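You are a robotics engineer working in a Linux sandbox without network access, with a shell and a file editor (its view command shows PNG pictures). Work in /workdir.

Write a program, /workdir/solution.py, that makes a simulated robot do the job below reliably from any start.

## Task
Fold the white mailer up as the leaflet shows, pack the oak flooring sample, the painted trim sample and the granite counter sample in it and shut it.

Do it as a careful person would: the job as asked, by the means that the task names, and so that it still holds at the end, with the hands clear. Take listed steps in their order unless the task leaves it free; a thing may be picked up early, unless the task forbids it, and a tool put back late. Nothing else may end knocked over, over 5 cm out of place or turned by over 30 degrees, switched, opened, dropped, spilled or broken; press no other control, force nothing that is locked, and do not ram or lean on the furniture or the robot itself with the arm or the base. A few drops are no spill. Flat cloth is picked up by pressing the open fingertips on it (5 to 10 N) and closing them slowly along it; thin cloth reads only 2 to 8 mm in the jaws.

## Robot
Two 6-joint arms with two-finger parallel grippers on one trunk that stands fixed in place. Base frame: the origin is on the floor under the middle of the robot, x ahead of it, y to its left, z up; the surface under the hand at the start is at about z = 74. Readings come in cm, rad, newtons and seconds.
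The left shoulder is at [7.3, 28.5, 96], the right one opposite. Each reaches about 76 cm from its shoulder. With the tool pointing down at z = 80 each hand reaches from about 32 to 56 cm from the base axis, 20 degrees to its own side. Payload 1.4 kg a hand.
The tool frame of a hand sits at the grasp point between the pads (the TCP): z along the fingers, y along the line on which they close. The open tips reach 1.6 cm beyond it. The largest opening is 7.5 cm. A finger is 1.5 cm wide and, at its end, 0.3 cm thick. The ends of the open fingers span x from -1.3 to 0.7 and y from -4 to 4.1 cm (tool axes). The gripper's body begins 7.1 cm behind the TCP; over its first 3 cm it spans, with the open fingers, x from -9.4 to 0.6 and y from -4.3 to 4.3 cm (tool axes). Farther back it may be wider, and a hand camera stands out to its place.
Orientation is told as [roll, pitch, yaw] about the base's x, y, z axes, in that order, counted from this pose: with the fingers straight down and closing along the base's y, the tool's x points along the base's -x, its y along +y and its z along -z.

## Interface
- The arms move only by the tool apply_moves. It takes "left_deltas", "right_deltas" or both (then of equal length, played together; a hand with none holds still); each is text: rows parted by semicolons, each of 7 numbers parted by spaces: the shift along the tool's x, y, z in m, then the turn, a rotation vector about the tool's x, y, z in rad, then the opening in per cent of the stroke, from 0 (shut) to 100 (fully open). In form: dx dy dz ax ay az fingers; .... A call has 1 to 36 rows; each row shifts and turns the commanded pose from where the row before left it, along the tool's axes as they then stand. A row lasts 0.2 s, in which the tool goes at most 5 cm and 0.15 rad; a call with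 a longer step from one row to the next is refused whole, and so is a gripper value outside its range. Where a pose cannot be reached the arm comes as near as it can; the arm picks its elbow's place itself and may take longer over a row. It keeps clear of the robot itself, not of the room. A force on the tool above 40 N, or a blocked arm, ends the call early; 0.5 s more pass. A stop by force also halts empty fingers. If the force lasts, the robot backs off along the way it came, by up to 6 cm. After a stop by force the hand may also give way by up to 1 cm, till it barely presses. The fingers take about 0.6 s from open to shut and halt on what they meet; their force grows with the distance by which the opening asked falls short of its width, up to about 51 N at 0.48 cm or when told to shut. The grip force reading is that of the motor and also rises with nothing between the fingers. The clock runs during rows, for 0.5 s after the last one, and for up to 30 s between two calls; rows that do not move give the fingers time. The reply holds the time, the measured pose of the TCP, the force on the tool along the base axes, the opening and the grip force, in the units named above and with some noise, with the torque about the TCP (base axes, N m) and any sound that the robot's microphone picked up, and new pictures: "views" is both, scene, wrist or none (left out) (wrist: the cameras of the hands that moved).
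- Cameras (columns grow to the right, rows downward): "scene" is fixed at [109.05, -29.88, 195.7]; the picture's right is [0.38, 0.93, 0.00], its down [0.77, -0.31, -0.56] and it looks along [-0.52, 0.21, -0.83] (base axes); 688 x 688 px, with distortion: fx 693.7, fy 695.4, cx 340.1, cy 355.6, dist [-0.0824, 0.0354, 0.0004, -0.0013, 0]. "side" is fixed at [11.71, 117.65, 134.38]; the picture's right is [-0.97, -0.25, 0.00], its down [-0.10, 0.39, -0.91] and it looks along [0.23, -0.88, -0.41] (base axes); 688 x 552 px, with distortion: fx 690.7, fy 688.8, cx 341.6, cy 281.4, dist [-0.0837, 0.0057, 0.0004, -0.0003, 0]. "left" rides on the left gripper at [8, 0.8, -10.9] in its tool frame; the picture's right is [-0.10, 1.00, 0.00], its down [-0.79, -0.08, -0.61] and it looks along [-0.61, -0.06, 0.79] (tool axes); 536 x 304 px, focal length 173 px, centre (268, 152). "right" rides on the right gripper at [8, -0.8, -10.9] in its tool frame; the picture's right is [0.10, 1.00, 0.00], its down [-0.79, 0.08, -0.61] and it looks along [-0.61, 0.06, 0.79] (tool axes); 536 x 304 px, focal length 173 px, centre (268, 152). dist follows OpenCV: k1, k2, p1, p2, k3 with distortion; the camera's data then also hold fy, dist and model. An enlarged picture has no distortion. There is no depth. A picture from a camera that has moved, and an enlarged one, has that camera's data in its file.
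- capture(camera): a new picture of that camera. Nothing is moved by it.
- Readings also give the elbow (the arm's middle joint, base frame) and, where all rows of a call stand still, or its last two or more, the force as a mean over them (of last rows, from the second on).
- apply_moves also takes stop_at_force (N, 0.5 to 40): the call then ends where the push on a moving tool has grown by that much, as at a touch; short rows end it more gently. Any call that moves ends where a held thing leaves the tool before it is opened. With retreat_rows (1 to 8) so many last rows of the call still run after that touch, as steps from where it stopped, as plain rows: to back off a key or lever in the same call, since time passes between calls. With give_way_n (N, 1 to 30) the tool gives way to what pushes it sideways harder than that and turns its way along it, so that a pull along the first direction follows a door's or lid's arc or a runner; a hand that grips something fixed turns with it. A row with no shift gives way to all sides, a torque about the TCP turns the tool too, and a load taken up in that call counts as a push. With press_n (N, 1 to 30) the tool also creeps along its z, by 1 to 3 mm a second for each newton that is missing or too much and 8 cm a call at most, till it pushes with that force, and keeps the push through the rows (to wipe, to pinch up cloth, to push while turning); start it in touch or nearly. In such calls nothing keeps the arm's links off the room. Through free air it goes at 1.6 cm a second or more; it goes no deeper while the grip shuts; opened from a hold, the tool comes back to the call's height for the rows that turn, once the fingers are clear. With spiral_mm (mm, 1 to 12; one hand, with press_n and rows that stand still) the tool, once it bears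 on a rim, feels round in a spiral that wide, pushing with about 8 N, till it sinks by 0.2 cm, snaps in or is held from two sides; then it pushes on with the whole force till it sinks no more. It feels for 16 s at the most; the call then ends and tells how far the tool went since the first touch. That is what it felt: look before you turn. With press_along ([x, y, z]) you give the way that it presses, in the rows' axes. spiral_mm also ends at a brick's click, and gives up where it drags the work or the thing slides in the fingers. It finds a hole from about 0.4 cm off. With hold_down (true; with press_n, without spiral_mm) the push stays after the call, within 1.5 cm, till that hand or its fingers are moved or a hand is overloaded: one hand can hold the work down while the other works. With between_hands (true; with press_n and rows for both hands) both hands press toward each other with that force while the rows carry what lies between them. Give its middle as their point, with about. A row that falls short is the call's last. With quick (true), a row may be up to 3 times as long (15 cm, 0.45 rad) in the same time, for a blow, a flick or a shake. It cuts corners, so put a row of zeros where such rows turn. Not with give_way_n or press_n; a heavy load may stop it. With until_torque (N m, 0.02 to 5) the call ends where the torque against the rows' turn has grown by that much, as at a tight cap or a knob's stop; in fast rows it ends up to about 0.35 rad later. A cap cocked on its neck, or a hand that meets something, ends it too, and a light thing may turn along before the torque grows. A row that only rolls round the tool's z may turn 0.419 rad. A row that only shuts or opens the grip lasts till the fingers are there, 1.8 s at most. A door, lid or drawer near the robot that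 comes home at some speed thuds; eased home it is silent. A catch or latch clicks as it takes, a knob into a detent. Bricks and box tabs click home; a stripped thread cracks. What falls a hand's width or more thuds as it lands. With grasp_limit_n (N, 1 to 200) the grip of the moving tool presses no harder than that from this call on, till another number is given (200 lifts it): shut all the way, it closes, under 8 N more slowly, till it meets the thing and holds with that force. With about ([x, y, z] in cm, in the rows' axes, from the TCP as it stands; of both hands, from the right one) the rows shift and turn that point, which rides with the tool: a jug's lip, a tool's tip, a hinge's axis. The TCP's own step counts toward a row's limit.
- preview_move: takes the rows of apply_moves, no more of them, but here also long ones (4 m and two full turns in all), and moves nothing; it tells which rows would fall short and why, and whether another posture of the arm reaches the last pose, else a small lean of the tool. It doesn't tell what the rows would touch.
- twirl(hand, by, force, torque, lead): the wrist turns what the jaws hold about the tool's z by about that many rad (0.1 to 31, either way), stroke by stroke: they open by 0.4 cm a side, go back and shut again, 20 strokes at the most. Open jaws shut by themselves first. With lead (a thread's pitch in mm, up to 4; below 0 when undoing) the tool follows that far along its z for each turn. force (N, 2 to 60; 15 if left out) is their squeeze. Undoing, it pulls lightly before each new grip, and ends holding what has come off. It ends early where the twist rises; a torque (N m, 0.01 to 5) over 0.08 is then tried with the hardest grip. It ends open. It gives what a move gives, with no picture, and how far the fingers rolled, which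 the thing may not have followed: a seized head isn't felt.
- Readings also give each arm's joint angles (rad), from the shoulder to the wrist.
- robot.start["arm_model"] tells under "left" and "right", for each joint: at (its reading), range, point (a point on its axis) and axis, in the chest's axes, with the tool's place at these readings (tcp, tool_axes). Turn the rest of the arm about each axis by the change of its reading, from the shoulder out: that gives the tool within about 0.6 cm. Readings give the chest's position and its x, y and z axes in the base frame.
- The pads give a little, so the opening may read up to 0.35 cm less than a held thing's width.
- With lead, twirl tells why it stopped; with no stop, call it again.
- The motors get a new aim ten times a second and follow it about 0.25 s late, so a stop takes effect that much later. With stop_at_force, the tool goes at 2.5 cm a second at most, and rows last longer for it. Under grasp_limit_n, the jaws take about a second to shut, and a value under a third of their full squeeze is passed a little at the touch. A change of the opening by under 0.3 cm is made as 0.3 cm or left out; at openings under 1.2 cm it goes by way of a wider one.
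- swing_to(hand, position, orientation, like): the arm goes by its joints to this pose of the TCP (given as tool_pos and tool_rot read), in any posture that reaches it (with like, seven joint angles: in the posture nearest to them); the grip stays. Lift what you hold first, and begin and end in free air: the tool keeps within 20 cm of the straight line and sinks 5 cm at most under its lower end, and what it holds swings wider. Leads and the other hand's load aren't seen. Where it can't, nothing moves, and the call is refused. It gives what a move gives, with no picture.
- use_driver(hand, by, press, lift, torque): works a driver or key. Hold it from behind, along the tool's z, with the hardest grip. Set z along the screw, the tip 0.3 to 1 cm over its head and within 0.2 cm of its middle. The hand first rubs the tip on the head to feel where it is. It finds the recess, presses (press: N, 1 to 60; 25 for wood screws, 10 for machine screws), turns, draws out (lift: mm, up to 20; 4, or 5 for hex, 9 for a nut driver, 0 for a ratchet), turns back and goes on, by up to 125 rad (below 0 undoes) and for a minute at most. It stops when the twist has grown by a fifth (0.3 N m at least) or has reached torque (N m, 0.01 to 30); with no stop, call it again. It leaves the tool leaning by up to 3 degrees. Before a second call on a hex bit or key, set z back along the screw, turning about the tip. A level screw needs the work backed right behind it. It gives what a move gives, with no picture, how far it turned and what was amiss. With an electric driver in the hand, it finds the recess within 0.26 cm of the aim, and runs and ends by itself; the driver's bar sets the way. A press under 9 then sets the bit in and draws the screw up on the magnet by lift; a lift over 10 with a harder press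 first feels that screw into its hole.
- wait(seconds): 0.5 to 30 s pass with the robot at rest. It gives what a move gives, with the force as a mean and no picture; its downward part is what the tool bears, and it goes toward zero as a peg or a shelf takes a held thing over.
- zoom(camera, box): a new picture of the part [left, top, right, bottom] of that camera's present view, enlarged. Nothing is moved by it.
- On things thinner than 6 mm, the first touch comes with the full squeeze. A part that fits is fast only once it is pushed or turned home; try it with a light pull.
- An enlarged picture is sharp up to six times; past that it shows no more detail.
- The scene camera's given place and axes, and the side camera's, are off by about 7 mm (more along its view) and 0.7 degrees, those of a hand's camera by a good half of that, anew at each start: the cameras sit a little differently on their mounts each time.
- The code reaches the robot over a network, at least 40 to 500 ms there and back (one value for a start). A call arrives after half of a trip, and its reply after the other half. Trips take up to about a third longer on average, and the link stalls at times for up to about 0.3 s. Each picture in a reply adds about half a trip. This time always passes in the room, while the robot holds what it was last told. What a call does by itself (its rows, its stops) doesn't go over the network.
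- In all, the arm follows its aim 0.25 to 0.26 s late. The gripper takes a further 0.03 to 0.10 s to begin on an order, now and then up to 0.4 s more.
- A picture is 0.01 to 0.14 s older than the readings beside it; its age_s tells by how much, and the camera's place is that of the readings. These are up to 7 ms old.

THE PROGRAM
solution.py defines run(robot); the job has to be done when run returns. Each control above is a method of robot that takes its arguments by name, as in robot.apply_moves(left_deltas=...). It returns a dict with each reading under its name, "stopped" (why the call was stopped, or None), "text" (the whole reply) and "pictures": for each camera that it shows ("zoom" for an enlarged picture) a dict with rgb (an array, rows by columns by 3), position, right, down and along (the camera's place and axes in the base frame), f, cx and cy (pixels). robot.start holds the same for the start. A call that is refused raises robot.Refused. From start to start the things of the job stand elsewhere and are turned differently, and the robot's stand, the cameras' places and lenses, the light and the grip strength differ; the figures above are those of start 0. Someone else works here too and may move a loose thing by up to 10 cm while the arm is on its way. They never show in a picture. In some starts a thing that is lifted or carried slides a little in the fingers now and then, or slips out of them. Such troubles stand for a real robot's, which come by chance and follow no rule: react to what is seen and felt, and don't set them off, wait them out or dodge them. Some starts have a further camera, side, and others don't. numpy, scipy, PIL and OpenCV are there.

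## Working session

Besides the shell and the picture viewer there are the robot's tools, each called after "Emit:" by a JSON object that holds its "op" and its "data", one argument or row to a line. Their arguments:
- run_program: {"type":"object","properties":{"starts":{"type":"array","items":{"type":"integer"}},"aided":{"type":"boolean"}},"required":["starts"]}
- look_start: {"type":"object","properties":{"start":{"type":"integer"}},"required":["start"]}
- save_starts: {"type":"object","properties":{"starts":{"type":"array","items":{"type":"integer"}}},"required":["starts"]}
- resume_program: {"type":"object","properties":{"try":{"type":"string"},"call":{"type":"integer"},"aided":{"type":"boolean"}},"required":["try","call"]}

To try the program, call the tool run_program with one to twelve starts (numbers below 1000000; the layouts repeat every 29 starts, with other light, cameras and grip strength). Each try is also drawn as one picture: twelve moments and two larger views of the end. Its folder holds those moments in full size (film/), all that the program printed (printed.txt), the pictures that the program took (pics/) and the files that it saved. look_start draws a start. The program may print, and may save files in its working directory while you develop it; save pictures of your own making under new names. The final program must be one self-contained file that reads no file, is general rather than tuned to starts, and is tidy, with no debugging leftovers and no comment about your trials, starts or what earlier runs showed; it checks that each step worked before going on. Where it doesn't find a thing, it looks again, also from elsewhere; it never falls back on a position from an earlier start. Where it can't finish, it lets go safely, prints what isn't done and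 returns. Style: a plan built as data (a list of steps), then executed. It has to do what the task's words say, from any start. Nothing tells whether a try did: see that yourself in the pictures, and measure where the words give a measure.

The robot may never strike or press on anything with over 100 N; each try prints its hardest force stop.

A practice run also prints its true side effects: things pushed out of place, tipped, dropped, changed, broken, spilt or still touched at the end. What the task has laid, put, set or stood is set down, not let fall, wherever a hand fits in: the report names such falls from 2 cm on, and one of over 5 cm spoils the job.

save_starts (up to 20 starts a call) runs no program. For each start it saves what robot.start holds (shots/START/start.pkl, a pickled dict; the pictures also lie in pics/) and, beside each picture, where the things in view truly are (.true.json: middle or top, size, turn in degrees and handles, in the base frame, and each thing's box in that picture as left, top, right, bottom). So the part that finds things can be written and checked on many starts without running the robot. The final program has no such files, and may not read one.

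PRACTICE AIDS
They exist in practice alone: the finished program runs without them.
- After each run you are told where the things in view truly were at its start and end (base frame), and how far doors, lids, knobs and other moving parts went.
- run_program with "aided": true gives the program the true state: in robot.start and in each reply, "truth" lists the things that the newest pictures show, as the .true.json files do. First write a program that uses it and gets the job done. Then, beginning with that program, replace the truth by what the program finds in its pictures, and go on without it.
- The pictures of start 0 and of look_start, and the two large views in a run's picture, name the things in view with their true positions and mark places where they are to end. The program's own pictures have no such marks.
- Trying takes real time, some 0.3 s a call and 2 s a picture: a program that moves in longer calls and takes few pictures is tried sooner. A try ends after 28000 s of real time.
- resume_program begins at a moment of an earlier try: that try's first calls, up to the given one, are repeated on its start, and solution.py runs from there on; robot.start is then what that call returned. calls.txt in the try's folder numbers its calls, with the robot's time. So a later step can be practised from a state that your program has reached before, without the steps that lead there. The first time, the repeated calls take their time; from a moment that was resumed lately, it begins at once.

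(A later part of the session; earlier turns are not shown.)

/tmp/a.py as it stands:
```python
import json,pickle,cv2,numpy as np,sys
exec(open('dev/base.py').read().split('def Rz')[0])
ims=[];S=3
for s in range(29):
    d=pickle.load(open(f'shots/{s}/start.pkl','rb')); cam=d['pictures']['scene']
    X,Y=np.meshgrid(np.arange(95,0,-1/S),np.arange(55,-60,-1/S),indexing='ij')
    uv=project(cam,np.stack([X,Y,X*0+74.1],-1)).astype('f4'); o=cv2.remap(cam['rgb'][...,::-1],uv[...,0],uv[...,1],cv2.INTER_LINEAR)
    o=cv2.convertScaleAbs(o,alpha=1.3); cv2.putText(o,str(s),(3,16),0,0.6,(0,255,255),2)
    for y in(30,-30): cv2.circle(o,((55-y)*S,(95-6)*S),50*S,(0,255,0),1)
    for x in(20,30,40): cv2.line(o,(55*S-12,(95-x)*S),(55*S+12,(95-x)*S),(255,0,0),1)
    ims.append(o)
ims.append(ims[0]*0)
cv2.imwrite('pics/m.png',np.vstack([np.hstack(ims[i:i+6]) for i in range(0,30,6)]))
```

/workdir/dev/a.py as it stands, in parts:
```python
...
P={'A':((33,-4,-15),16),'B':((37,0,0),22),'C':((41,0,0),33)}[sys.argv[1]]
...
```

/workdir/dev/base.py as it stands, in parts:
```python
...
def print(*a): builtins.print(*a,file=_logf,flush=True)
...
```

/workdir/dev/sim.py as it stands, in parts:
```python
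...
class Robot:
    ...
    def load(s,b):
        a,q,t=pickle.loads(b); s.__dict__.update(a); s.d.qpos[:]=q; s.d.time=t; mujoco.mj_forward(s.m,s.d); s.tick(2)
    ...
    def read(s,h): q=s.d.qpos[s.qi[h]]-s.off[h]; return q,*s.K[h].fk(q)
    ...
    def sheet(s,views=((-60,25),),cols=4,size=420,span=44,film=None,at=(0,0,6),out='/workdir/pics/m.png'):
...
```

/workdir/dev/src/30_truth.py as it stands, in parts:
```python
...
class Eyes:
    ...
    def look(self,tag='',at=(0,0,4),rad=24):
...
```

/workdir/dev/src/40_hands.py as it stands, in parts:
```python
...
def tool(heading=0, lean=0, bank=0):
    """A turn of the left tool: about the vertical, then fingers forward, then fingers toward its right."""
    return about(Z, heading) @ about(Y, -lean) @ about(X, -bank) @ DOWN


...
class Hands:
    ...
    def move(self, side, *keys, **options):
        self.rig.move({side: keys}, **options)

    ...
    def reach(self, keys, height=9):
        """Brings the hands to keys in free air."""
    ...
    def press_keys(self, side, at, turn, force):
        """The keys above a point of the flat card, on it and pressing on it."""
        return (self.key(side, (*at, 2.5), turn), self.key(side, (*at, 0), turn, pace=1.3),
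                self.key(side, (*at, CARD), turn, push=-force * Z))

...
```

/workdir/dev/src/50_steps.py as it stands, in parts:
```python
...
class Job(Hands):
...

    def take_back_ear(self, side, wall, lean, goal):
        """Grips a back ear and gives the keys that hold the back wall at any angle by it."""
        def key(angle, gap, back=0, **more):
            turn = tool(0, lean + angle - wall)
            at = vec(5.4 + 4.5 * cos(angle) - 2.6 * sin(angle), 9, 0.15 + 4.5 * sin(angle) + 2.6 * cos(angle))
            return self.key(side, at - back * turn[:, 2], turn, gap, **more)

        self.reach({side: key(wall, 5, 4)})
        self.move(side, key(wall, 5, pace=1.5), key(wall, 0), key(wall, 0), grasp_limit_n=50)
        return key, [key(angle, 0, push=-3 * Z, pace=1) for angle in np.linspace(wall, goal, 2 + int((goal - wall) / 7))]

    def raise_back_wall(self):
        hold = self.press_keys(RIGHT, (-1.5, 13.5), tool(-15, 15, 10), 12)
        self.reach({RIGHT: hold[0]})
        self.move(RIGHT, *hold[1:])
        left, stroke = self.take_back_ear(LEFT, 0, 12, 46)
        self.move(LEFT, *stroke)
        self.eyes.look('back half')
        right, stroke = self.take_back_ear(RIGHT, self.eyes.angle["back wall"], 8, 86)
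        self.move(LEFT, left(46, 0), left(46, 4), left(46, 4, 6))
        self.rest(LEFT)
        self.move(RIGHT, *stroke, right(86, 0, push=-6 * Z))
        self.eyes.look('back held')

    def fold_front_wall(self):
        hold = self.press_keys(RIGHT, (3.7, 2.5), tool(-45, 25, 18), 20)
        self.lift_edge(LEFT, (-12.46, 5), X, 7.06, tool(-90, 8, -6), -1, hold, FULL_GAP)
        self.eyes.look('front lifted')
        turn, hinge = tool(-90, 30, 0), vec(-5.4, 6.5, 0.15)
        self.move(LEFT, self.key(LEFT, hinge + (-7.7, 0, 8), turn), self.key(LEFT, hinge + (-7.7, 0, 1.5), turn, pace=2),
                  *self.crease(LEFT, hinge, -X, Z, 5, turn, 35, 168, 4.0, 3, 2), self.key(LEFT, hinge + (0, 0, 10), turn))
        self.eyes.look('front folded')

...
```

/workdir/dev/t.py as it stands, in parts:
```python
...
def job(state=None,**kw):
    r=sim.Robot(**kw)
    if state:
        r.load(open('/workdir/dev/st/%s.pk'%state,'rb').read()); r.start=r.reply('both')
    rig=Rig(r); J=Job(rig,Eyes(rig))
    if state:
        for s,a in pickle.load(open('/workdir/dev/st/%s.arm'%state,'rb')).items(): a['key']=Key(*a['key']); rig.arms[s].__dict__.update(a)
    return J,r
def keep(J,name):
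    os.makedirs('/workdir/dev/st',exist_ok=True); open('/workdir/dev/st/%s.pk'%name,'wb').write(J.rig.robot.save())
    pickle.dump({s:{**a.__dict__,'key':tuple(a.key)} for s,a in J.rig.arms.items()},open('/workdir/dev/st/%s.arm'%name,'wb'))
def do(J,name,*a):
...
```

```bash
cd /workdir && cat dev/sim.py dev/t.py dev/a.py
```

```text
"""My own rough stand-in for the robot and the blank, for planning motions."""
import sys,os; sys.path.insert(0,os.path.dirname(__file__))
import numpy as np, mujoco, cv2, pickle
from scipy.spatial.transform import Rotation as Rot
from scipy.spatial import ConvexHull
from blank import PANELS,CARD
from kin import Kin
R0=np.diag([-1.,1,-1]); rv=lambda v:Rot.from_rotvec(v).as_matrix(); logr=lambda R:Rot.from_matrix(R).as_rotvec()
KP=np.array([70,69,63,15.7,12.8,11.2]); KD=np.array([5,5,5,1.2,1.1,.9]); FR=np.array([.3,.7,.65,.14,.12,.07])
HANDS=('left','right'); SIDE={'left':1,'right':-1}
S=lambda v:' '.join('%.6f'%(x/100) for x in np.ravel(v))
def boxv(x0,x1,y0,y1,z0,z1): return np.array([(x,y,z) for x in(x0,x1) for y in(y0,y1) for z in(z0,z1)],float)
def cyl(a,b,r,n=10):
    a,b=np.array(a,float),np.array(b,float); d=(b-a)/np.linalg.norm(b-a); u=np.cross(d,[.3,.5,.81]); u/=np.linalg.norm(u); v=np.cross(d,u)
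    return np.array([p+r*(u*np.cos(t)+v*np.sin(t)) for p in(a,b) for t in np.arange(n)*2*np.pi/n])
SAMPLES={'oak flooring sample':((10,5.4,1.6),.06,(120,62,38)),'painted trim sample':((9,5.4,1.6),.045,(110,140,105)),'granite counter sample':((7.6,5,1.6),.164,(110,100,95))}
class World:
    def __init__(s,box,samples,edge=26.,mu_card=.4,mu_pad=1.,mu_fin=.7,mu_table=.35):
        s.meshes={}; s.col={}; 
        def G(name,v,col,attr=''):
            s.meshes[name]=np.array(v,float); s.col[name]=col; return '<geom name="%s" type="mesh" mesh="%s" %s/>'%(name,name,attr)
        def arm(h):
            k=h[0]; bit,oth=(2,4) if k=='l' else (4,2); A='contype="%d" conaffinity="1" friction="%.2f .003 .0001" priority="2" mass="%%g"'%(bit,mu_fin); D=(45,45,48)
            J=lambda i,ax:'<joint name="%s%d" axis="%s" armature="%g" damping="%g" frictionloss="%g" solreffriction="0.005 1" solimpfriction="0.99 0.999 0.001"/>'%(k,i,ax,.03 if i<3 else .004,KD[i],FR[i])
            fing=''
            for sg,f in((1,'p'),(-1,'n')):
                M=lambda v:np.array(v,float)*[1,sg,1]; th=lambda z:.3+(1.6-z)*.29
                sec=lambda z,x0,y0=.06:[(x0,y0,z),(.55,y0,z),(x0,th(z)*.6,z),(.55,th(z),z)]
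                fing+='<body name="%s%s" gravcomp="1"><joint name="%s%s" type="slide" axis="0 %d 0" range="0 .0375" armature="1.5" damping="120" solreflimit=".004 1"/>'%(k,f,k,f,sg)
                fing+=G(k+f+'pad',M([(x,y,z) for y in(0,.1) for x,z in((-.6,1.6),(.55,1.6),(.55,-3),(-2.4,-3),(-2.4,-.3))]),D,(A%.005).replace('%.2f .003'%mu_fin,'%.2f .003'%mu_pad)+' condim="4"')
                fing+=G(k+f+'blade',M(sec(1.6,-.6)+sec(-2.4,-4.8)+sec(-4.4,-6.8)),D,A%.03)
                fing+=G(k+f+'web',M([(x,y,z) for y in(.06,1.3) for x,z in((-4.8,-2.4),(-9.4,-4.4),(-4.8,-4.4))]),D,A%.01)
                fing+=G(k+f+'base',M(boxv(-9.4,.6,.06,2.1,-5.6,-4.4)),D,A%.03)+'</body>'
            hand=G(k+'rail',boxv(-9.4,.6,-4.3,4.3,-7.8,-5.65),D,A%.2)+G(k+'barrel',cyl((-4.43,0,-7.8),(-4.43,0,-13.5),2.9),D,A%.25)+G(k+'motor',boxv(-9.4,-7.3,-1.4,1.4,-11,-7.8),D,A%.03)
            hand+=G(k+'mast',boxv(-1.6,8.4,-.45+.4*SIDE[h],.45+.4*SIDE[h],-12.6,-11.7),D,A%.01)+G(k+'cam',boxv(-1,1,-1,1,-1,1)@rv([0,.66,0])+[8.65,.85*SIDE[h],-11.75],D,A%.02)
            e=Kin.L2*np.array([-np.sin(Kin.BEND),0,np.cos(Kin.BEND)])
            return ('<body name="%sb0" pos="%s" gravcomp="1">'%(k,S([6,30*SIDE[h],96]))+J(0,'0 0 1')+G(k+'sh',cyl((2,-3,0),(2,3,0),3.4),D,A%.5)+
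              '<body pos="%s" gravcomp="1">'%S([2,0,0])+J(1,'0 1 0')+G(k+'up',cyl((0,0,0),(0,0,Kin.L1),3),(200,200,205),A%1)+
              '<body pos="%s" gravcomp="1">'%S([0,0,Kin.L1])+J(2,'0 1 0')+G(k+'fore',cyl((-6,0,2),e,2.7),(200,200,205),A%.8)+G(k+'elb',cyl((0,-3.5,0),(0,3.5,0),3.4),D,A%.2)+
              '<body pos="%s" gravcomp="1">'%S(e)+J(3,'0 1 0')+G(k+'w1',cyl((0,-3.3,0),(0,3.3,0),3),D,A%.3)+G(k+'w2',cyl((2.9,0,Kin.L3),(7,0,Kin.L3),3),D,A%.1)+G(k+'w3',boxv(2,5,-2,2,0,Kin.L3),D,A%.1)+
              '<body pos="%s" gravcomp="1">'%S([0,0,Kin.L3])+J(4,'1 0 0')+G(k+'w4',cyl((0,0,-2.5),(0,0,3.1),2.9),D,A%.3)+
              '<body name="%stool" pos="%s" gravcomp="1">'%(k,S(Kin.TOOL))+J(5,'0 0 1').replace('<joint','<joint pos="%s"'%S(-Kin.TOOL))+hand+fing+'</body>'*6)
        s.len={}
        def panel(n,o0):
            par,o,ax,poly=PANELS[n]; o=np.array([*o,0.]); p=np.array(poly,float)
            x='<body name="%s" pos="%s">'%(n,S(o-o0))
            if par is None: x='<body name="floor" pos="%s" euler="0 0 %g"><joint type="free" name="floor" armature=".002"/>'%(S([box[0],box[1],74+CARD/2]),np.radians(box[2]))
            else:
                a=np.array(ax,float); on=p[np.abs((p-o[:2])@[-a[1],a[0]])<1e-3]@a; s.len[n]=on.max()-on.min()
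                x+='<joint name="%s" axis="%g %g 0" range="-2 3.002" armature="%g" damping="%g" stiffness="1" solreflimit=".004 1" solimplimit=".99 .999 .001"/>'%(n,*ax,2e-5*s.len[n],6e-4*s.len[n])
            if 'ear' in n: p[:,0]=np.sign(p[:,0])*np.maximum(np.abs(p[:,0]),np.where(np.abs(p[:,1])>9.1,5.75,5.75)+.25)
            x+=G(n,[(a-o[0],b-o[1],z) for a,b in p for z in(-CARD/2,CARD/2)],(215,200,180),'density="160" contype="1" conaffinity="7" friction="%g .001 .0001"'%mu_card)
            return x+''.join(panel(c,o) for c in PANELS if PANELS[c][0]==n)+'</body>'
        body=arm('left')+arm('right')+panel('floor',np.zeros(3))
        for n,(x,y,yaw,*z) in samples.items():
            d,m,c=SAMPLES[n]; k=n.split()[0]; body+='<body name="%s" pos="%s" euler="0 0 %g"><freejoint name="%s"/>'%(k,S([x,y,74.8+sum(z)]),np.radians(yaw),k)+G(k,boxv(-1,1,-1,1,-1,1)*d/2,c,'mass="%g" contype="1" conaffinity="7" friction=".45 .002 .0001"'%m)+'</body>'
        st='<geom name="table" type="box" pos="%s" size="%s" contype="1" conaffinity="7" priority="1" friction="%g .001 .0001"/>'%(S([edge+45,-5,72]),S([45,62,2]),mu_table); s.meshes['table']=boxv(-45,45,-62,62,-2,2); s.col['table']=(205,145,80)
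        st+=G('beam',boxv(-5,13,-38,38,85,91.5),(30,30,33),'contype="1" conaffinity="1"')+G('leaflet',[(edge+47+dx+t,y,z) for dx,z in((0,74),(9,100)) for t in(0,.5) for y in(-2,45)],(220,215,205),'contype="1" conaffinity="7"')
        ex=''.join('<exclude body1="%s" body2="%s"/>'%(a+k,b+k) for k in'LR' for a,b in(('outer','inner'),))+''.join('<exclude body1="floor" body2="inner%s"/>'%k for k in 'LR')
        xml='<mujoco><compiler angle="radian"/><option timestep=".002" integrator="implicitfast" cone="elliptic" impratio="20"><flag multiccd="enable"/></option><default><geom solref=".005 1" solimp=".99 .999 .0003"/></default><asset>'+''.join('<mesh name="%s" vertex="%s"/>'%(n,S(v)) for n,v in s.meshes.items() if n!='table')+'</asset><worldbody>'+st+body+'</worldbody><contact>'+ex+'</contact><equality>'+''.join('<joint joint1="%sp" joint2="%sn" solref=".004 1" solimp=".99 .999 .001"/>'%(k,k) for k in'lr')+'</equality></mujoco>'
        s.m=m=mujoco.MjModel.from_xml_string(xml); s.d=mujoco.MjData(m); s.faces={}
        for n,v in s.meshes.items():
            h=ConvexHull(v); F={}
            for e,t in zip(h.equations,h.simplices): F.setdefault(tuple(np.round(e,3)),set()).update(t)
            out=[]
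            for e,idx in F.items():
                p=v[list(idx)]; c=p.mean(0); u=(p[0]-c); w=np.cross(e[:3],u); out.append((np.array(e[:3]),p[np.argsort(np.arctan2((p-c)@w,(p-c)@u))]))
            s.faces[n]=out
    def pose(s,n):
        g=s.m.geom(n)
        if n=='table': return s.d.geom_xpos[g.id]*100,np.eye(3)
        b=g.bodyid[0]; return s.d.xpos[b]*100,s.d.xmat[b].reshape(3,3)
    def draw(s,pos,C,f,W,H,cx=None,cy=None,lines=True):
        cx=W/2 if cx is None else cx; cy=H/2 if cy is None else cy
        im=np.zeros((H,W,3),'u1'); im[:]=(120,100,85); zb=np.zeros((H,W),'f4'); L=np.array([.35,.25,.9])
        for n,F in s.faces.items():
            p,R=s.pose(n); A=C.T@R; t=C.T@(p-pos)
            for nr,v in F:
                q=v@A.T+t; nc=A@nr; d=nc@q[0]
                if d>=-1e-4 or q[:,2].max()<1.5: continue
                if q[:,2].min()<1.5:
                    o=[]
                    for a,b in zip(q,np.roll(q,-1,0)):
                        if a[2]>=1.5: o.append(a)
                        if (a[2]-1.5)*(b[2]-1.5)<0: o.append(a+(b-a)*(1.5-a[2])/(b[2]-a[2]))
                    q=np.array(o)
                u=q[:,:2]/q[:,2:]*f+[cx,cy]; x0,y0=np.maximum(np.floor(u.min(0)),0).astype(int); x1,y1=np.minimum(np.ceil(u.max(0))+1,[W,H]).astype(int)
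                if x1<=x0 or y1<=y0: continue
                mk=np.zeros((y1-y0,x1-x0),'u1'); pts=np.round((u-[x0,y0])*16).astype('i4'); cv2.fillConvexPoly(mk,pts,1,8,4)
                if lines: cv2.polylines(mk,[pts],True,2,1,8,4)
                iz=(nc[0]*(np.arange(x0,x1)-cx)[None]/f+nc[1]*(np.arange(y0,y1)-cy)[:,None]/f+nc[2])/d; iz=np.minimum(iz,1/q[:,2].min())
                k=(mk>0)&(iz>zb[y0:y1,x0:x1]); zb[y0:y1,x0:x1][k]=iz[k]; c=np.array(s.col[n],float)
                if n in PANELS and abs(nr[2])<.5: c=np.array([95.,65,40])
                if lines and c[0]<50: c=c*2.2 if n[0]=='l' else c*[2.6,2,2]
                c=c*(.62+.38*((R@nr)@L))
                im[y0:y1,x0:x1][k]=c; im[y0:y1,x0:x1][k&(mk==2)]=c*.55
        return im
class Refused(Exception): pass
class Robot:
    Refused=Refused
    def __init__(s,box=(38,0,0),samples=None,edge=26.,seed=0,err=0.,crease=.75,pics=False,**kw):
        if samples is None: samples={'oak flooring sample':(48,36,30),'painted trim sample':(52,-35,100),'granite counter sample':(38,-38,10)}
        s.w=World(box,samples,edge,**kw); s.m,s.d=m,d=s.w.m,s.w.d; i=m.joint('floor').dofadr[0]; m.dof_armature[i:i+3]=.15; m.dof_armature[i+3:i+6]=.001; mujoco.mj_setConst(m,d); s.rng=rng=np.random.default_rng(seed); s.K={h:Kin(SIDE[h]) for h in HANDS}; s.names=list(samples); s.pics=pics
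        s.qi={h:np.array([m.joint(h[0]+str(i)).qposadr[0] for i in range(6)]) for h in HANDS}; s.vi={h:np.array([m.joint(h[0]+str(i)).dofadr[0] for i in range(6)]) for h in HANDS}
        s.fq={h:[m.joint(h[0]+f).qposadr[0] for f in'pn'] for h in HANDS}; s.fv={h:[m.joint(h[0]+f).dofadr[0] for f in'pn'] for h in HANDS}
        s.off={h:err*rng.normal(size=6)*np.radians([.3,.3,.4,.8,.6,.8]) for h in HANDS}; s.mount={h:(err*rng.normal(size=3)*.2,err*rng.normal(size=3)*.004) for h in HANDS}
        s.cmd={'left':(np.array([27,0.,95]),R0),'right':(np.array([27,-28.,99]),R0)}; s.aim={h:s.K[h].ik(*s.cmd[h])[0] for h in HANDS}; s.servo={h:s.aim[h].copy() for h in HANDS}
        s.g={h:7.5 for h in HANDS}; s.gs=dict(s.g); s.lim={h:35. for h in HANDS}
        for h in HANDS: d.qpos[s.qi[h]]=s.aim[h]+s.off[h]; d.qpos[s.fq[h]]=.0375
        s.cn=list(s.w.len); s.cj=np.array([m.joint(n).id for n in s.cn]); s.cq=m.jnt_qposadr[s.cj]; s.cl=np.array([s.w.len[n] for n in s.cn]); n=len(s.cn)
        s.org=np.zeros(n); s.sg=np.ones(n); s.set=np.zeros(n); s.emax=np.zeros(n); s.Mc=crease; s.locked=set(); s.sounds=[]; s.film=[]; s.every=0; s.hits={}; s.near={}; s.calls=0
        s.own={h:[m.geom(g).id for g in s.w.meshes if g[0]==h[0] and m.geom(g).contype[0] in(2,4) and g[1:] not in('sh','up','elb','ppad','npad')] for h in HANDS}
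        mujoco.mj_forward(m,d); s.tick(10); s.start=s.reply('both')
    STATE='cmd aim servo g gs lim org sg set emax locked'.split()
    def save(s): return pickle.dumps(({k:getattr(s,k) for k in s.STATE},s.d.qpos.copy(),s.d.time))
    def load(s,b):
        a,q,t=pickle.loads(b); s.__dict__.update(a); s.d.qpos[:]=q; s.d.time=t; mujoco.mj_forward(s.m,s.d); s.tick(2)
    def angles(s): return dict(zip(s.cn,np.degrees(s.d.qpos[s.cq])))
    def tick(s,n=1):
        m,d=s.m,s.d
        for _ in range(n):
            th=np.degrees(d.qpos[s.cq]); rest=s.org+s.sg*s.set; fl=s.sg*(th-rest)<-8; s.org[fl]=rest[fl]; s.sg[fl]*=-1; s.set[fl]=0
            e=s.sg*(th-s.org); s.set=np.where(e>8,np.maximum(s.set,np.minimum(.5*e-1,e-8)),s.set); s.set+=np.where((e>8)&(s.set<.6*e),(.6*e-s.set)*.02/4,0); s.emax=np.maximum(s.emax,np.abs(th))
            k=s.Mc*s.cl/np.maximum(10,.5*s.emax)*57.3/100; rest=s.org+s.sg*s.set; A=dict(zip(s.cn,th))
            for c in'LR':
                if c not in s.locked and A['outer'+c]>82 and A['top'+c]+A['inner'+c]+A['outer'+c]>265 and A['top'+c]>50: s.locked.add(c); s.sounds.append('a click')
                if c in s.locked:
                    for n in('outer','top','inner'): i=s.cn.index(n+c); k[i]=4; rest[i]=90
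            m.jnt_stiffness[s.cj]=k; m.qpos_spring[s.cq]=np.radians(rest)
            for h in HANDS: s.servo[h]+=(s.aim[h]-s.servo[h])*.14; s.gs[h]+=np.clip(s.g[h]-s.gs[h],-.25,.25)
            for _ in range(5):
                for h in HANDS:
                    d.qfrc_applied[s.vi[h]]=KP*(s.servo[h]+s.off[h]-d.qpos[s.qi[h]]); w=d.qpos[s.fq[h]].sum()*100
                    d.qfrc_applied[s.fv[h]]=np.clip(106*(s.gs[h]-w-(.5 if s.gs[h]<.01 else 0)),-s.lim[h],51)
                mujoco.mj_step(m,d,2)
            if s.every and int(d.time/s.every)!=int((d.time-.02)/s.every): s.snap()
    def snap(s,tag=''): s.film.append((s.d.time,tag,s.d.qpos.copy()))
    def touching(s):
        out={}; f=np.zeros(6)
        for i,c in enumerate(s.d.contact):
            a,b=(s.m.geom(g).name for g in c.geom); ra,rb=(s.m.geom_contype[g]>1 for g in c.geom)
            if ra or rb or 'leaflet' in(a,b) or 'beam' in(a,b):
                mujoco.mj_contactForce(s.m,s.d,i,f); k=(a,b) if ra else (b,a); out[k]=out.get(k,0)+f[0]
        return out
    def gap(s):
        best=(99,'',''); B=s.m.geom('beam').id; X=s.d.geom_xpos; rb=s.m.geom_rbound
        for a,b in[(a,b) for a in s.own['left'] for b in s.own['right']]+[(a,B) for h in HANDS for a in s.own[h]]:
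            if (np.linalg.norm(X[a]-X[b])-rb[a]-rb[b])*100<min(best[0],5):
                x=s.dist(s.m.geom(a).name,s.m.geom(b).name)-(.8 if b==B else 0)
                if x<best[0]: best=(x,s.m.geom(a).name,s.m.geom(b).name)
        return best
    def dist(s,a,b):
        from scipy.optimize import nnls
        A,B=(s.w.meshes[n]@s.w.pose(n)[1].T+s.w.pose(n)[0] for n in(a,b)); c=A.mean(0); M=np.vstack([np.hstack([(A-c).T,(c-B).T]),1e3*np.r_[np.ones(len(A)),np.zeros(len(B))],1e3*np.r_[np.zeros(len(A)),np.ones(len(B))]])
        return nnls(M,np.array([0,0,0,1e3,1e3]))[1]
    def read(s,h): q=s.d.qpos[s.qi[h]]-s.off[h]; return q,*s.K[h].fk(q)
    def force(s,h):
        q,p,R=s.read(h); J=s.K[h].jac(q,p); J[:3]/=100; t=KP*(s.servo[h]-q)-KD*s.d.qvel[s.vi[h]]; return -np.linalg.solve(J@J.T+1e-4*np.eye(6),J@t)
    def truth(s):
        p,R=s.w.pose('floor'); T=[{'name':'white mailer','centre':list(p),'yaw':np.degrees(np.arctan2(R[1,0],R[0,0]))-90,'tilt':np.degrees(np.arccos(min(1,R[2,2])))}]
        N={'fear':'front ear','bear':'back ear','outer':'outer wall','top':'wall top','inner':'inner wall','wing':'lid wing','front':'front wall','back':'back wall','lid':'lid','tuck':'tuck flap'}
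        for n,a in s.angles().items(): T.append({'name':'white mailer '+(N[n] if n in N else {'L':'left ','R':'right '}[n[-1]]+N[n[:-1]]),'now':a})
        for n in s.names: p,R=s.w.pose(n.split()[0]); T.append({'name':n,'centre':list(p),'yaw':np.degrees(np.arctan2(R[1,0],R[0,0]))})
        return T
    def camera(s,name):
        if name in HANDS:
            k=SIDE[name]; c=np.array([8,.8*k,-10.9]); C=np.array([[-.1*k,1,0],[-.79,-.08*k,-.61],[-.61,-.06*k,.79]]).T; C=Rot.from_matrix(C).as_matrix()
            _,p,R=s.read(name); pt,Rt=s.w.pose(name[0]+'rail'); dp,dr=s.mount[name]; nom=(p+R@c,R@C); tr=(pt+Rt@(c+dp),Rt@rv(dr)@C); f,W,H=173,536,304
        else:
            pos=np.array([20,95,140.]); al=np.array([40,0,74])-pos; al/=np.linalg.norm(al); r=np.cross(al,[0,0,1]); r/=np.linalg.norm(r); nom=tr=(pos,np.c_[r,np.cross(al,r),al]); f,W,H=690,688,552
        return nom,tr,f,W,H
    def picture(s,name,box=None):
        nom,tr,f,W,H=s.camera(name); cx,cy=W/2,H/2
        if box is not None: k=min(W/(box[2]-box[0]),H/(box[3]-box[1])); f*=k; cx=(cx-box[0])*k; cy=(cy-box[1])*k; W,H=int((box[2]-box[0])*k),int((box[3]-box[1])*k)
        rgb=cv2.resize(s.w.draw(*tr,2*f,2*W,2*H,2*cx+.5,2*cy+.5,False),(W,H),interpolation=cv2.INTER_AREA) if s.pics else np.zeros((H,W,3),'u1')
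        return dict(rgb=rgb,position=nom[0],right=nom[1][:,0],down=nom[1][:,1],along=nom[1][:,2],f=f,cx=cx,cy=cy)
    def reply(s,views=None,stopped=None,**ex):
        s.calls+=1; r={'t':round(s.d.time,1),'stopped':stopped,'text':' '.join(s.sounds),'pictures':{},'truth':s.truth(),**ex}; s.sounds=[]
        for h in HANDS:
            q,p,R=s.read(h); F=s.force(h); k=-SIDE[h]; w=s.d.qpos[s.fq[h]].sum()*100
            r.update({h+'_tool_pos':list(np.round(p,2)),h+'_tool_rot':list(Rot.from_matrix(R@R0).as_euler('xyz')),h+'_force':[round(float(x),1) for x in F[:3]],h+'_wrist_torque':list(F[3:]),h+'_gripper_width':round(float(w),2),h+'_gripper_force':float(abs(s.d.qfrc_applied[s.fv[h][0]])),h+'_joint angles':[k*q[0],q[1],0,q[2],q[3],k*q[4]+np.pi/2,k*q[5]]})
        for c in{'both':('scene','side','left','right'),'scene':('scene','side'),'wrist':HANDS}.get(views,()): r['pictures'][c]=s.picture(c)
        return r
    def apply_moves(s,left_deltas=None,right_deltas=None,views=None,stop_at_force=None,grasp_limit_n=None,quick=False):
        rows={h:np.array([r.split() for r in t.split(';')],float) for h,t in(('left',left_deltas),('right',right_deltas)) if t}; n=len(next(iter(rows.values()))); k=3 if quick else 1
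        for h,r in rows.items():
            if len(r)!=n or n>36 or np.linalg.norm(r[:,:3],axis=1).max()>.0501*k or np.linalg.norm(r[:,3:6],axis=1).max()>.1501*k or r[:,6].min()<0 or r[:,6].max()>100: raise Refused('bad rows')
            if grasp_limit_n: s.lim[h]=min(35,grasp_limit_n)
        s.tick(12); ex={}; stopped=None; F0={h:s.force(h)[:3] for h in rows}
        for i in range(n):
            a={h:s.cmd[h] for h in rows}; N=10
            if stop_at_force: N=max(10,int(max(np.linalg.norm(r[i,:3]) for r in rows.values())*100/2.5/.02))
            for j in range(1,N+1):
                for h,r in rows.items():
                    p,R=a[h]; p=p+R@r[i,:3]*100*j/N; R=R@rv(r[i,3:6]*j/N); q,mg=s.K[h].ik(p,R); s.cmd[h]=(p,R); s.g[h]=r[i,6]*.075
                    if mg<0: ex[h+' hand out of reach, approached as far as the arm can']='row %d q %s margin %.2f'%(i+1,np.round(q,2),mg); q=np.clip(q,s.K[h].lo,s.K[h].hi)
                    s.aim[h]=q
                s.tick()
                if j%5==0:
                    for h in rows:
                        F=s.force(h)[:3]; u=a[h][1]@rows[h][i,:3]; u=u/(np.linalg.norm(u)+1e-9)
                        if np.linalg.norm(F)>46 or (stop_at_force and -(F-F0[h])@u>stop_at_force): stopped='force %s %.0f'%(h,np.linalg.norm(F))
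                    if stopped: break
            for k,v in s.touching().items(): s.hits[k]=max(s.hits.get(k,0),v)
            g=s.gap()
            if g[0]<s.near.get('d',99): s.near={'d':round(g[0],1),'a':g[1],'b':g[2],'t':round(s.d.time,1)}
            if stopped:
                for h in rows: s.cmd[h]=s.read(h)[1:]; s.aim[h]=s.read(h)[0]
                break
            if all(np.abs(r[i,:6]).max()<1e-7 for r in rows.values()):
                for _ in range(40):
                    if all(abs(s.g[h]-s.gs[h])<.01 for h in rows): break
                    s.tick()
        for h in rows:
            if any(k.startswith(h) for k in ex): s.cmd[h]=s.K[h].fk(s.aim[h])
        s.tick(25); return s.reply(views,stopped,**ex)
    def wait(s,seconds): s.tick(int(seconds/.02)); return s.reply()
    def capture(s,camera): s.tick(10); r=s.reply(); r['pictures'][camera]=s.picture(camera); return r
    def zoom(s,camera,box): s.tick(10); r=s.reply(); r['pictures']['zoom']=s.picture(camera,box); return r
    def sheet(s,views=((-60,25),),cols=4,size=420,span=44,film=None,at=(0,0,6),out='/workdir/pics/m.png'):
        q0=s.d.qpos.copy(); ims=[]
        for t,tag,q in film or s.film:
            s.d.qpos[:]=q; mujoco.mj_kinematics(s.m,s.d); p,R=s.w.pose('floor'); c=p+R@np.array(at,float)
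            for az,el in views:
                az,el=np.radians([az,el]); al=-np.array([-np.cos(az)*np.cos(el),-np.sin(az)*np.cos(el),np.sin(el)]); r=np.cross(al,[0,0,1]); r/=np.linalg.norm(r)
                keep=s.w.faces; s.w.faces={k:v for k,v in keep.items() if k not in('beam','leaflet') and k[1:] not in('sh','up','elb','fore')}
                im=s.w.draw(c-150*al,np.c_[r,np.cross(al,r),al],size*150/span,size,int(size*.8))[...,::-1].copy(); s.w.faces=keep
                cv2.putText(im,'%.1f %s'%(t,tag),(3,14),0,.5,(0,255,255),1); ims.append(im)
        while len(ims)%cols: ims.append(ims[0]*0)
        cv2.imwrite(out,np.vstack([np.hstack(ims[i:i+cols]) for i in range(0,len(ims),cols)])); s.d.qpos[:]=q0; mujoco.mj_forward(s.m,s.d)
if __name__=='__main__':
    import time; r=Robot(pics=True); t=time.time(); r.wait(5); print('5s in',time.time()-t,r.d.ncon,r.reply()['left_tool_pos']); r.snap(); r.sheet(views=((-60,25),(0,40)),cols=2,size=700,span=90)
    t=time.time(); r.capture('left'); print(time.time()-t)
"""usage in scripts: from t import *; J=job(state or box...)"""
import sys,os,time,glob; sys.path.insert(0,'/workdir/dev')
import sim
from sim import pickle
def log(*a): print(*a)
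def source(vis=False): return ''.join(open(f).read() for f in sorted(glob.glob('/workdir/dev/src/[1-5]*.py')) if ('truth' in f)<=(not vis) and ('eyes' in f)<=vis)
exec(source(os.environ.get('VIS')=='1'))
np.set_printoptions(suppress=True,precision=2,linewidth=200)
def job(state=None,**kw):
    r=sim.Robot(**kw)
    if state:
        r.load(open('/workdir/dev/st/%s.pk'%state,'rb').read()); r.start=r.reply('both')
    rig=Rig(r); J=Job(rig,Eyes(rig))
    if state:
        for s,a in pickle.load(open('/workdir/dev/st/%s.arm'%state,'rb')).items(): a['key']=Key(*a['key']); rig.arms[s].__dict__.update(a)
    return J,r
def keep(J,name):
    os.makedirs('/workdir/dev/st',exist_ok=True); open('/workdir/dev/st/%s.pk'%name,'wb').write(J.rig.robot.save())
    pickle.dump({s:{**a.__dict__,'key':tuple(a.key)} for s,a in J.rig.arms.items()},open('/workdir/dev/st/%s.arm'%name,'wb'))
def do(J,name,*a):
    r=J.rig.robot; r.hits={}; r.near={}; t=r.d.time
    try: getattr(J,name)(*a)
    except Trouble as e: print('TROUBLE',e,[v for k,v in J.rig.reply.items() if 'reach' in k]); r.snap('TROUBLE'); return False
    finally:
        H={}
        for (a_,b),v in r.hits.items(): k=a_[0]+a_[2:] if a_[1] in 'pn' else a_; H[k+'>'+b]=max(H.get(k+'>'+b,0),v)
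        print('==',name,a,'%.0fs'%(r.d.time-t),r.near,' '.join('%s %.0f'%x for x in H.items() if x[1]>.2))
    return True
from t import *
P={'A':((33,-4,-15),16),'B':((37,0,0),22),'C':((41,0,0),33)}[sys.argv[1]]
J,r=job(box=P[0],edge=P[1]); k=sys.argv[1]
do(J,'fold_front_wall'); keep(J,k+'front')
for s in SIDES: do(J,'fold_front_ear',s)
keep(J,k+'fears'); F=r.film; r.film=[]
for s in SIDES: do(J,'fold_back_ear',s); do(J,'lift_inner_wall',s)
keep(J,k+'ears'); r.film=F[:0];  do(J,'raise_back_wall'); keep(J,k+'held'); do(J,'roll_side',1); do(J,'release_back_ear'); do(J,'roll_side',-1); keep(J,k+'box')
r.sheet(cols=5,size=380,span=50,out='/workdir/pics/m%s.png'%k)
```

View /workdir/start0/pics/000_scene.png

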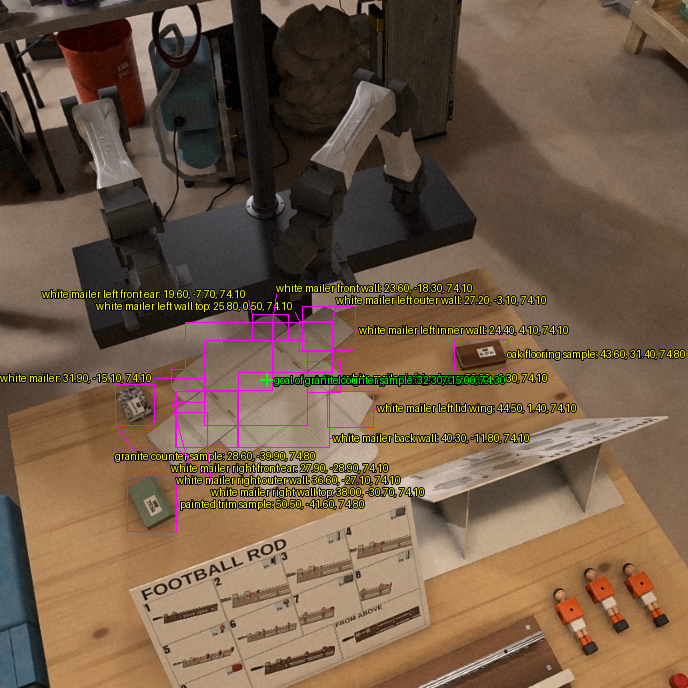

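```bash
cd /workdir && cat dev/lg.sh dev/mont.py; python3 - <<'E'
import json,glob
for s in range(29):
    T={}
    for f in glob.glob('shots/%d/pics/*.true.json'%s)+glob.glob('shots/%d/*.true.json'%s):
        d=json.load(open(f))
        for t in (d if isinstance(d,list) else d.get('things',d.get('truth',[]))): T[t['name']]=t
    b=T['white mailer']
    print(s,'box',b['centre'][:2],round((b['yaw']+90+180)%360-180),' '.join('%s (%.0f,%.0f,%.0f)'%(n[:3],*T[n]['centre'][:2],T[n]['yaw']) for n in T if n.endswith('sample') and not n.startswith('goal')), 'side' if glob.glob('shots/%d/pics/*side.png'%s) else '')
E
```

```text
#!/bin/bash
# usage: lg.sh 008_start7
cat /workdir/runs/$1/log.txt | sed 's/ q \[[^]]*\]//; s/ p \[[^]]*\]//; s/ rerr \[[^]]*\]//' | cut -c1-200
import sys,glob,cv2,numpy as np
d=sorted(glob.glob('/workdir/runs/*'))[-1] if len(sys.argv)<2 or sys.argv[1]=='-' else '/workdir/runs/'+sys.argv[1]
pat=sys.argv[2] if len(sys.argv)>2 else 's[0-9]*.png'
nc=int(sys.argv[3]) if len(sys.argv)>3 else 4
W=int(sys.argv[4]) if len(sys.argv)>4 else 400
fs=sorted(sum((glob.glob(d+'/'+p) for p in pat.split(',')),[]))
ims=[]
for f in fs:
    im=cv2.imread(f); H=int(W*0.8); k=min(W/im.shape[1],H/im.shape[0]); im=cv2.resize(im,None,fx=k,fy=k,interpolation=cv2.INTER_AREA)
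    im=(255*(im/255.)**0.8).astype('u1'); o=np.zeros((H,W,3),'u1'); o[:im.shape[0],:im.shape[1]]=im[:H,:W]
    cv2.putText(o,f.split('/')[-1][:-4],(3,16),0,0.55,(0,255,255),2); ims.append(o)
while len(ims)%nc: ims.append(ims[0]*0)
cv2.imwrite('/workdir/pics/m.png',np.vstack([np.hstack(ims[i:i+nc]) for i in range(0,len(ims),nc)])); print(d,len(fs))
0 box [31.9, -15.1] 21 oak (44,31,80) pai (50,-42,10) gra (29,-40,11) side
1 box [27.4, -9.0] 24 oak (46,24,-123) pai (50,-26,-15) gra (32,-36,12) side
2 box [28.7, -6.6] 4 oak (36,26,-110) pai (54,-32,125) gra (47,-44,-121) side
3 box [29.7, 3.5] -2 oak (41,31,-123) pai (38,-40,-87) gra (48,-21,174) side
4 box [31.4, -7.4] -7 oak (33,26,-154) pai (50,-46,-136) gra (28,-42,122) side
5 box [41.1, -4.9] -19 oak (60,30,101) pai (57,-32,44) gra (40,-34,28) side
6 box [46.6, -1.5] -35 oak (54,34,-72) pai (54,-38,93) gra (33,-34,-163) side
7 box [36.2, -7.3] -5 oak (52,19,-169) pai (50,-34,-134) gra (33,-38,133) side
8 box [27.7, 2.4] -28 oak (26,43,142) pai (42,-40,-79) gra (27,-29,31) side
9 box [42.3, -3.1] 8 oak (52,43,155) pai (63,-23,-78) gra (66,-35,-69) side
10 box [38.4, -13.7] 2 oak (52,16,-79) pai (55,-35,-42) gra (48,-46,2) side
11 box [42.4, -3.4] -11 oak (58,37,-24) pai (73,-24,117) gra (46,-36,-72) side
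12 box [43.0, -4.9] 18 oak (51,34,-176) pai (68,-21,141) gra (55,-44,-49) side
13 box [39.1, -1.0] -37 oak (34,29,166) pai (48,-38,176) gra (30,-37,25) side
14 box [41.3, 10.7] -11 oak (39,47,150) pai (64,-12,-4) gra (45,-21,40) side
15 box [27.5, -10.3] -26 oak (34,34,88) pai (46,-38,-61) gra (26,-34,166) side
16 box [44.5, 0.8] -13 oak (56,37,-149) pai (56,-35,136) gra (68,-23,175) side
17 box [42.9, -3.2] 2 oak (37,32,-17) pai (43,-41,-92) gra (56,-28,-4) side
18 box [44.2, -13.9] -6 oak (47,25,150) pai (61,-42,-74) gra (48,-51,-129) side
19 box [36.2, -24.5] -47 oak (71,-20,-148) pai (38,-56,-26) gra (9,-47,-77) side
20 box [46.0, 8.7] 11 oak (54,47,-120) pai (69,-14,-134) gra (50,-25,18) side
21 box [42.6, -1.4] -4 oak (47,40,104) pai (32,-21,79) gra (52,-38,33) side
22 box [42.2, 9.3] -19 oak (46,39,-1) pai (53,-21,-130) gra (40,-26,-8) side
23 box [42.8, -4.4] -17 oak (57,27,-64) pai (68,-28,-32) gra (55,-40,133) side
24 box [41.0, 3.7] -1 oak (59,36,-178) pai (62,-28,48) gra (37,-32,-91) side
25 box [39.4, 3.9] -9 oak (41,39,143) pai (53,-32,8) gra (56,-18,105) side
26 box [38.7, 8.5] -15 oak (40,41,-145) pai (46,-35,-25) gra (49,-20,134) side
27 box [33.1, 4.4] 10 oak (48,39,-161) pai (50,-36,41) gra (52,-16,-8) side
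28 box [34.7, -6.1] -25 oak (44,28,-19) pai (48,-53,-165) gra (55,-32,76) side
```

```bash
cd /workdir/dev && python3 - <<'E'
import re
s=open('src/50_steps.py').read()
a=s.index('    def take_back_ear'); b=s.index('    def fold_front_wall')
s=s[:a]+'''    def take_back_ear(self, side, wall, lean, goal):
        """Grips a back ear and gives the keys that hold the back wall at any angle by it."""
        def key(angle, gap, back=0, **more):
            turn = tool(0, lean + angle - wall)
            at = vec(5.4 + 4.7 * cos(angle) - 2.9 * sin(angle), 9, 0.15 + 4.7 * sin(angle) + 2.9 * cos(angle))
            return self.key(side, at - back * turn[:, 2], turn, gap, **more)

        self.reach({side: key(wall, 5, 4)})
        self.move(side, key(wall, 5, pace=1.5), key(wall, 0), key(wall, 0), grasp_limit_n=50)
        return key, [key(angle, 0, push=-3 * Z, pace=1) for angle in np.linspace(wall, goal, 2 + int((goal - wall) / 7))]

    def raise_back_wall(self):
        hold = self.press_keys(LEFT, (-2.5, 14), tool(-15, 25, 10), 14)
        self.reach({LEFT: hold[0]})
        self.move(LEFT, *hold[1:])
        key, stroke = self.take_back_ear(RIGHT, 0, 5, 55)
        self.move(RIGHT, *stroke, *stroke[-1:] * 5)
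        self.eyes.look('back half')
        self.move(RIGHT, key(42, 0), key(42, 3), key(42, 3, 3))
        self.eyes.look('back rest')
        key, stroke = self.take_back_ear(RIGHT, self.eyes.angle["back wall"], 0, 86)
        self.move(RIGHT, *stroke, key(86, 0, push=-6 * Z))
        self.eyes.look('back held')

'''+s[b:]
open('src/50_steps.py','w').write(s)
E
cat > b.py <<'E'
from t import *
k=sys.argv[1]; P={'A':((33,-4,-15),16),'B':((37,0,0),22),'C':((41,0,0),33)}[k]
J,r=job(k+'ears',box=P[0],edge=P[1])
do(J,'raise_back_wall'); keep(J,k+'held'); do(J,'roll_side',1); do(J,'release_back_ear'); do(J,'roll_side',-1); keep(J,k+'box')
r.sheet(cols=5,size=380,span=50,out='/workdir/pics/m%s.png'%k)
E
python3 a.py B > B.txt 2>&1 & python3 b.py C; wait; cat B.txt
```

```text
-1 back half    t130 [43.2  0.1 -2.9] tilt 0 fw=88 bw=50 lfe=86 lbe=88 lwt=9 liw=23 rfe=85 rbe=91 rwt=9 riw=23
-1 back rest    t132 [43.2  0.1 -2.7] tilt 0 fw=88 bw=18 lfe=86 lbe=88 lwt=9 liw=23 rfe=85 rbe=88 rwt=9 riw=23
-1 back held    t140 [43.9  0.3 -0.5] tilt 5 fw=89 bw=73 lfe=86 lbe=88 lwt=9 liw=23 rfe=87 rbe=93 rwt=9 riw=23
== raise_back_wall () 23s {'d': 9.0, 'a': 'rw1', 'b': 'beam', 't': 139.1} lblade>floor 20 lblade>outerL 37 rpad>bearR 54 rbase>fearR 21
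-1 outer up     t151 [44.   0.2 -1.2] tilt 5 fw=90 bw=72 lfe=89 lbe=88 low=84 lwt=14 liw=34 rfe=85 rbe=92 rwt=9 riw=23
-1 inner down   t154 [44.   0.1 -1.6] tilt 5 fw=90 bw=72 lfe=90 lbe=93 low=90 lwt=51 liw=87 rfe=85 rbe=92 rwt=9 riw=23
-1 pinched      t156 [43.7  0.2  0.4] tilt 5 fw=90 bw=72 lfe=90 lbe=89 low=89 lwt=45 liw=110 rfe=89 rbe=93 rwt=9 riw=23
== roll_side (1,) 16s {'d': 8.2, 'a': 'rw1', 'b': 'beam', 't': 141.9} lblade>outerL 18 rpad>bearR 37 rbase>fearR 19 lblade>innerL 1 lpad>innerL 36 lpad>outerL 35
-1 ear let go   t158 [43.2  0.2  0.2] tilt 0 fw=80 bw=71 lfe=89 lbe=89 low=89 lwt=42 liw=113 rfe=71 rbe=88 rwt=9 riw=23
== release_back_ear () 2s {'d': 6.4, 'a': 'rw1', 'b': 'beam', 't': 157.0} lpad>outerL 37 lpad>innerL 37 rpad>bearR 35 rbase>fearR 11
-1 outer up     t170 [43.2  0.3 -0.1] tilt 0 fw=80 bw=70 lfe=89 lbe=89 low=89 lwt=43 liw=115 rfe=87 rbe=88 row=82 rwt=14 riw=35
-1 inner down   t173 [43.5  0.5  0.5] tilt 0 fw=80 bw=70 lfe=89 lbe=89 low=89 lwt=44 liw=115 rfe=90 rbe=93 row=89 rwt=58 riw=79
-1 pinched      t175 [43.4  0.6 -0.3] tilt 0 fw=80 bw=70 lfe=89 lbe=89 low=89 lwt=44 liw=115 rfe=89 rbe=89 row=89 rwt=51 riw=110
== roll_side (-1,) 17s {'d': 5.0, 'a': 'rw3', 'b': 'beam', 't': 158.2} lpad>outerL 37 lpad>innerL 37 rblade>innerR 1 rpad>innerR 35 rpad>outerR 35
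-1 front lifted t14 [37.6  0.2 -3. ] tilt 0 fw=25
-1 front folded t26 [37.6  0.2 -3.2] tilt 0 fw=87
== fold_front_wall () 25s {'d': 1.7, 'a': 'lrail', 'b': 'rrail', 't': 23.2} rblade>floor 24 lblade>table 7 lpad>front 7 lblade>front 13
-1 wall held    t32 [38.  -0.  -6.3] tilt 0 fw=84
-1 front ear    t38 [38.2 -0.4 -7.3] tilt 0 fw=84 lfe=86
-1 released     t40 [38.2 -0.4 -7.3] tilt 0 fw=88 lfe=86
== fold_front_ear (1,) 15s {'d': 4.3, 'a': 'lnbase', 'b': 'rnbase', 't': 35.9} rblade>floor 21 rpad>front 34 lblade>fearL 5
-1 wall held    t45 [38.7 -0.2 -4.3] tilt 0 fw=84 lfe=86
-1 front ear    t52 [38.9  0.1 -3.2] tilt 0 fw=84 lfe=86 rfe=85
-1 released     t54 [38.9  0.1 -3.2] tilt 0 fw=88 lfe=86 rfe=85
== fold_front_ear (-1,) 13s {'d': 4.4, 'a': 'lpbase', 'b': 'rpbase', 't': 49.7} lpad>front 34 rblade>fearR 5
-1 ear lifted   t66 [38.9  0.  -3.3] tilt 0 fw=88 lfe=86 lbe=33 rfe=85
-1 ear folded   t73 [38.9  0.  -3.4] tilt 0 fw=88 lfe=86 lbe=89 rfe=85
== fold_back_ear (1,) 19s {'d': 6.2, 'a': 'lrail', 'b': 'rrail', 't': 71.7} rblade>floor 24 lblade>table 7 lpad>bearL 8 lblade>bearL 2
-1 inner lifted t86 [38.9 -0.  -3.3] tilt 0 fw=88 lfe=86 lbe=89 lwt=9 liw=23 rfe=85
== lift_inner_wall (1,) 12s {'d': 10.4, 'a': 'lnblade', 'b': 'rrail', 't': 73.5} rblade>floor 24 lblade>table 8 lpad>innerL 7
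-1 ear lifted   t97 [38.9  0.  -3.2] tilt 0 fw=88 lfe=86 lbe=89 lwt=9 liw=23 rfe=85 rbe=33
-1 ear folded   t104 [38.9  0.  -3.2] tilt 0 fw=88 lfe=86 lbe=89 lwt=9 liw=23 rfe=85 rbe=89
== fold_back_ear (-1,) 18s {'d': 6.1, 'a': 'lrail', 'b': 'rrail', 't': 102.4} rblade>floor 17 lblade>floor 23 rblade>table 10 rpad>bearR 7 rblade>bearR 4
-1 inner lifted t116 [39.   0.1 -3.2] tilt 0 fw=88 lfe=86 lbe=89 lwt=9 liw=23 rfe=85 rbe=89 rwt=9 riw=22
== lift_inner_wall (-1,) 12s {'d': 10.3, 'a': 'lrail', 'b': 'rpblade', 't': 104.5} lblade>floor 23 rblade>table 11 rpad>innerR 8
-1 back half    t130 [39.1  0.1 -3.2] tilt 0 fw=88 bw=54 lfe=86 lbe=89 lwt=9 liw=23 rfe=85 rbe=90 rwt=9 riw=22
-1 back rest    t132 [39.1  0.1 -3.2] tilt 0 fw=88 bw=18 lfe=86 lbe=89 lwt=9 liw=23 rfe=85 rbe=89 rwt=9 riw=22
-1 back held    t139 [39.5  0.2 -1.7] tilt 0 fw=88 bw=84 lfe=86 lbe=89 lwt=9 liw=23 rfe=85 rbe=92 rwt=9 riw=22
== raise_back_wall () 23s {'d': 5.1, 'a': 'rw1', 'b': 'beam', 't': 138.6} lblade>floor 21 lblade>outerL 25 rpad>bearR 45
-1 outer up     t151 [39.5  0.2 -1.7] tilt 0 fw=88 bw=85 lfe=88 lbe=89 low=81 lwt=15 liw=35 rfe=85 rbe=92 rwt=9 riw=22
-1 inner down   t154 [40.2 -0.1 -5.6] tilt 0 fw=88 bw=84 lfe=90 lbe=90 low=90 lwt=35 liw=57 rfe=76 rbe=89 rwt=9 riw=22
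-1 pinched      t156 [40.4 -0.1 -6.8] tilt 0 fw=88 bw=84 lfe=90 lbe=90 low=90 lwt=39 liw=128 rfe=74 rbe=88 rwt=9 riw=22
== roll_side (1,) 16s {'d': 4.4, 'a': 'rw1', 'b': 'beam', 't': 152.3} lblade>outerL 17 rpad>bearR 37 rblade>fearR 8 lblade>innerL 2 lpad>innerL 33 lpad>topL 110 rbase>fearR 10 lpad>outerL 78
-1 ear let go   t158 [40.5 -0.5 -7.3] tilt 0 fw=88 bw=84 lfe=90 lbe=90 low=90 lwt=38 liw=128 rfe=73 rbe=89 rwt=9 riw=22
== release_back_ear () 2s {'d': 3.0, 'a': 'rw1', 'b': 'beam', 't': 156.7} lpad>outerL 5 lpad>topL 38 lpad>innerL 35 rpad>bearR 36 rbase>fearR 6 rblade>fearR 2
-1 outer up     t170 [41.  -1.1 -6.5] tilt 0 fw=87 bw=85 lfe=90 lbe=90 low=90 lwt=35 liw=129 rfe=89 rbe=89 row=87 rwt=14 riw=33
-1 inner down   t173 [41.5 -1.2 -3.6] tilt 0 fw=86 bw=85 lfe=90 lbe=90 low=90 lwt=35 liw=129 rfe=89 rbe=89 row=89 rwt=64 riw=71
-1 pinched      t174 [41.5 -1.3 -4. ] tilt 0 fw=86 bw=85 lfe=90 lbe=90 low=90 lwt=35 liw=130 rfe=90 rbe=90 row=90 rwt=90 riw=90
== roll_side (-1,) 17s {'d': 1.9, 'a': 'rw3', 'b': 'beam', 't': 158.0} lpad>outerL 2 lpad>topL 37 lpad>innerL 36 rblade>innerR 1 rpad>innerR 35 rpad>outerR 38
```

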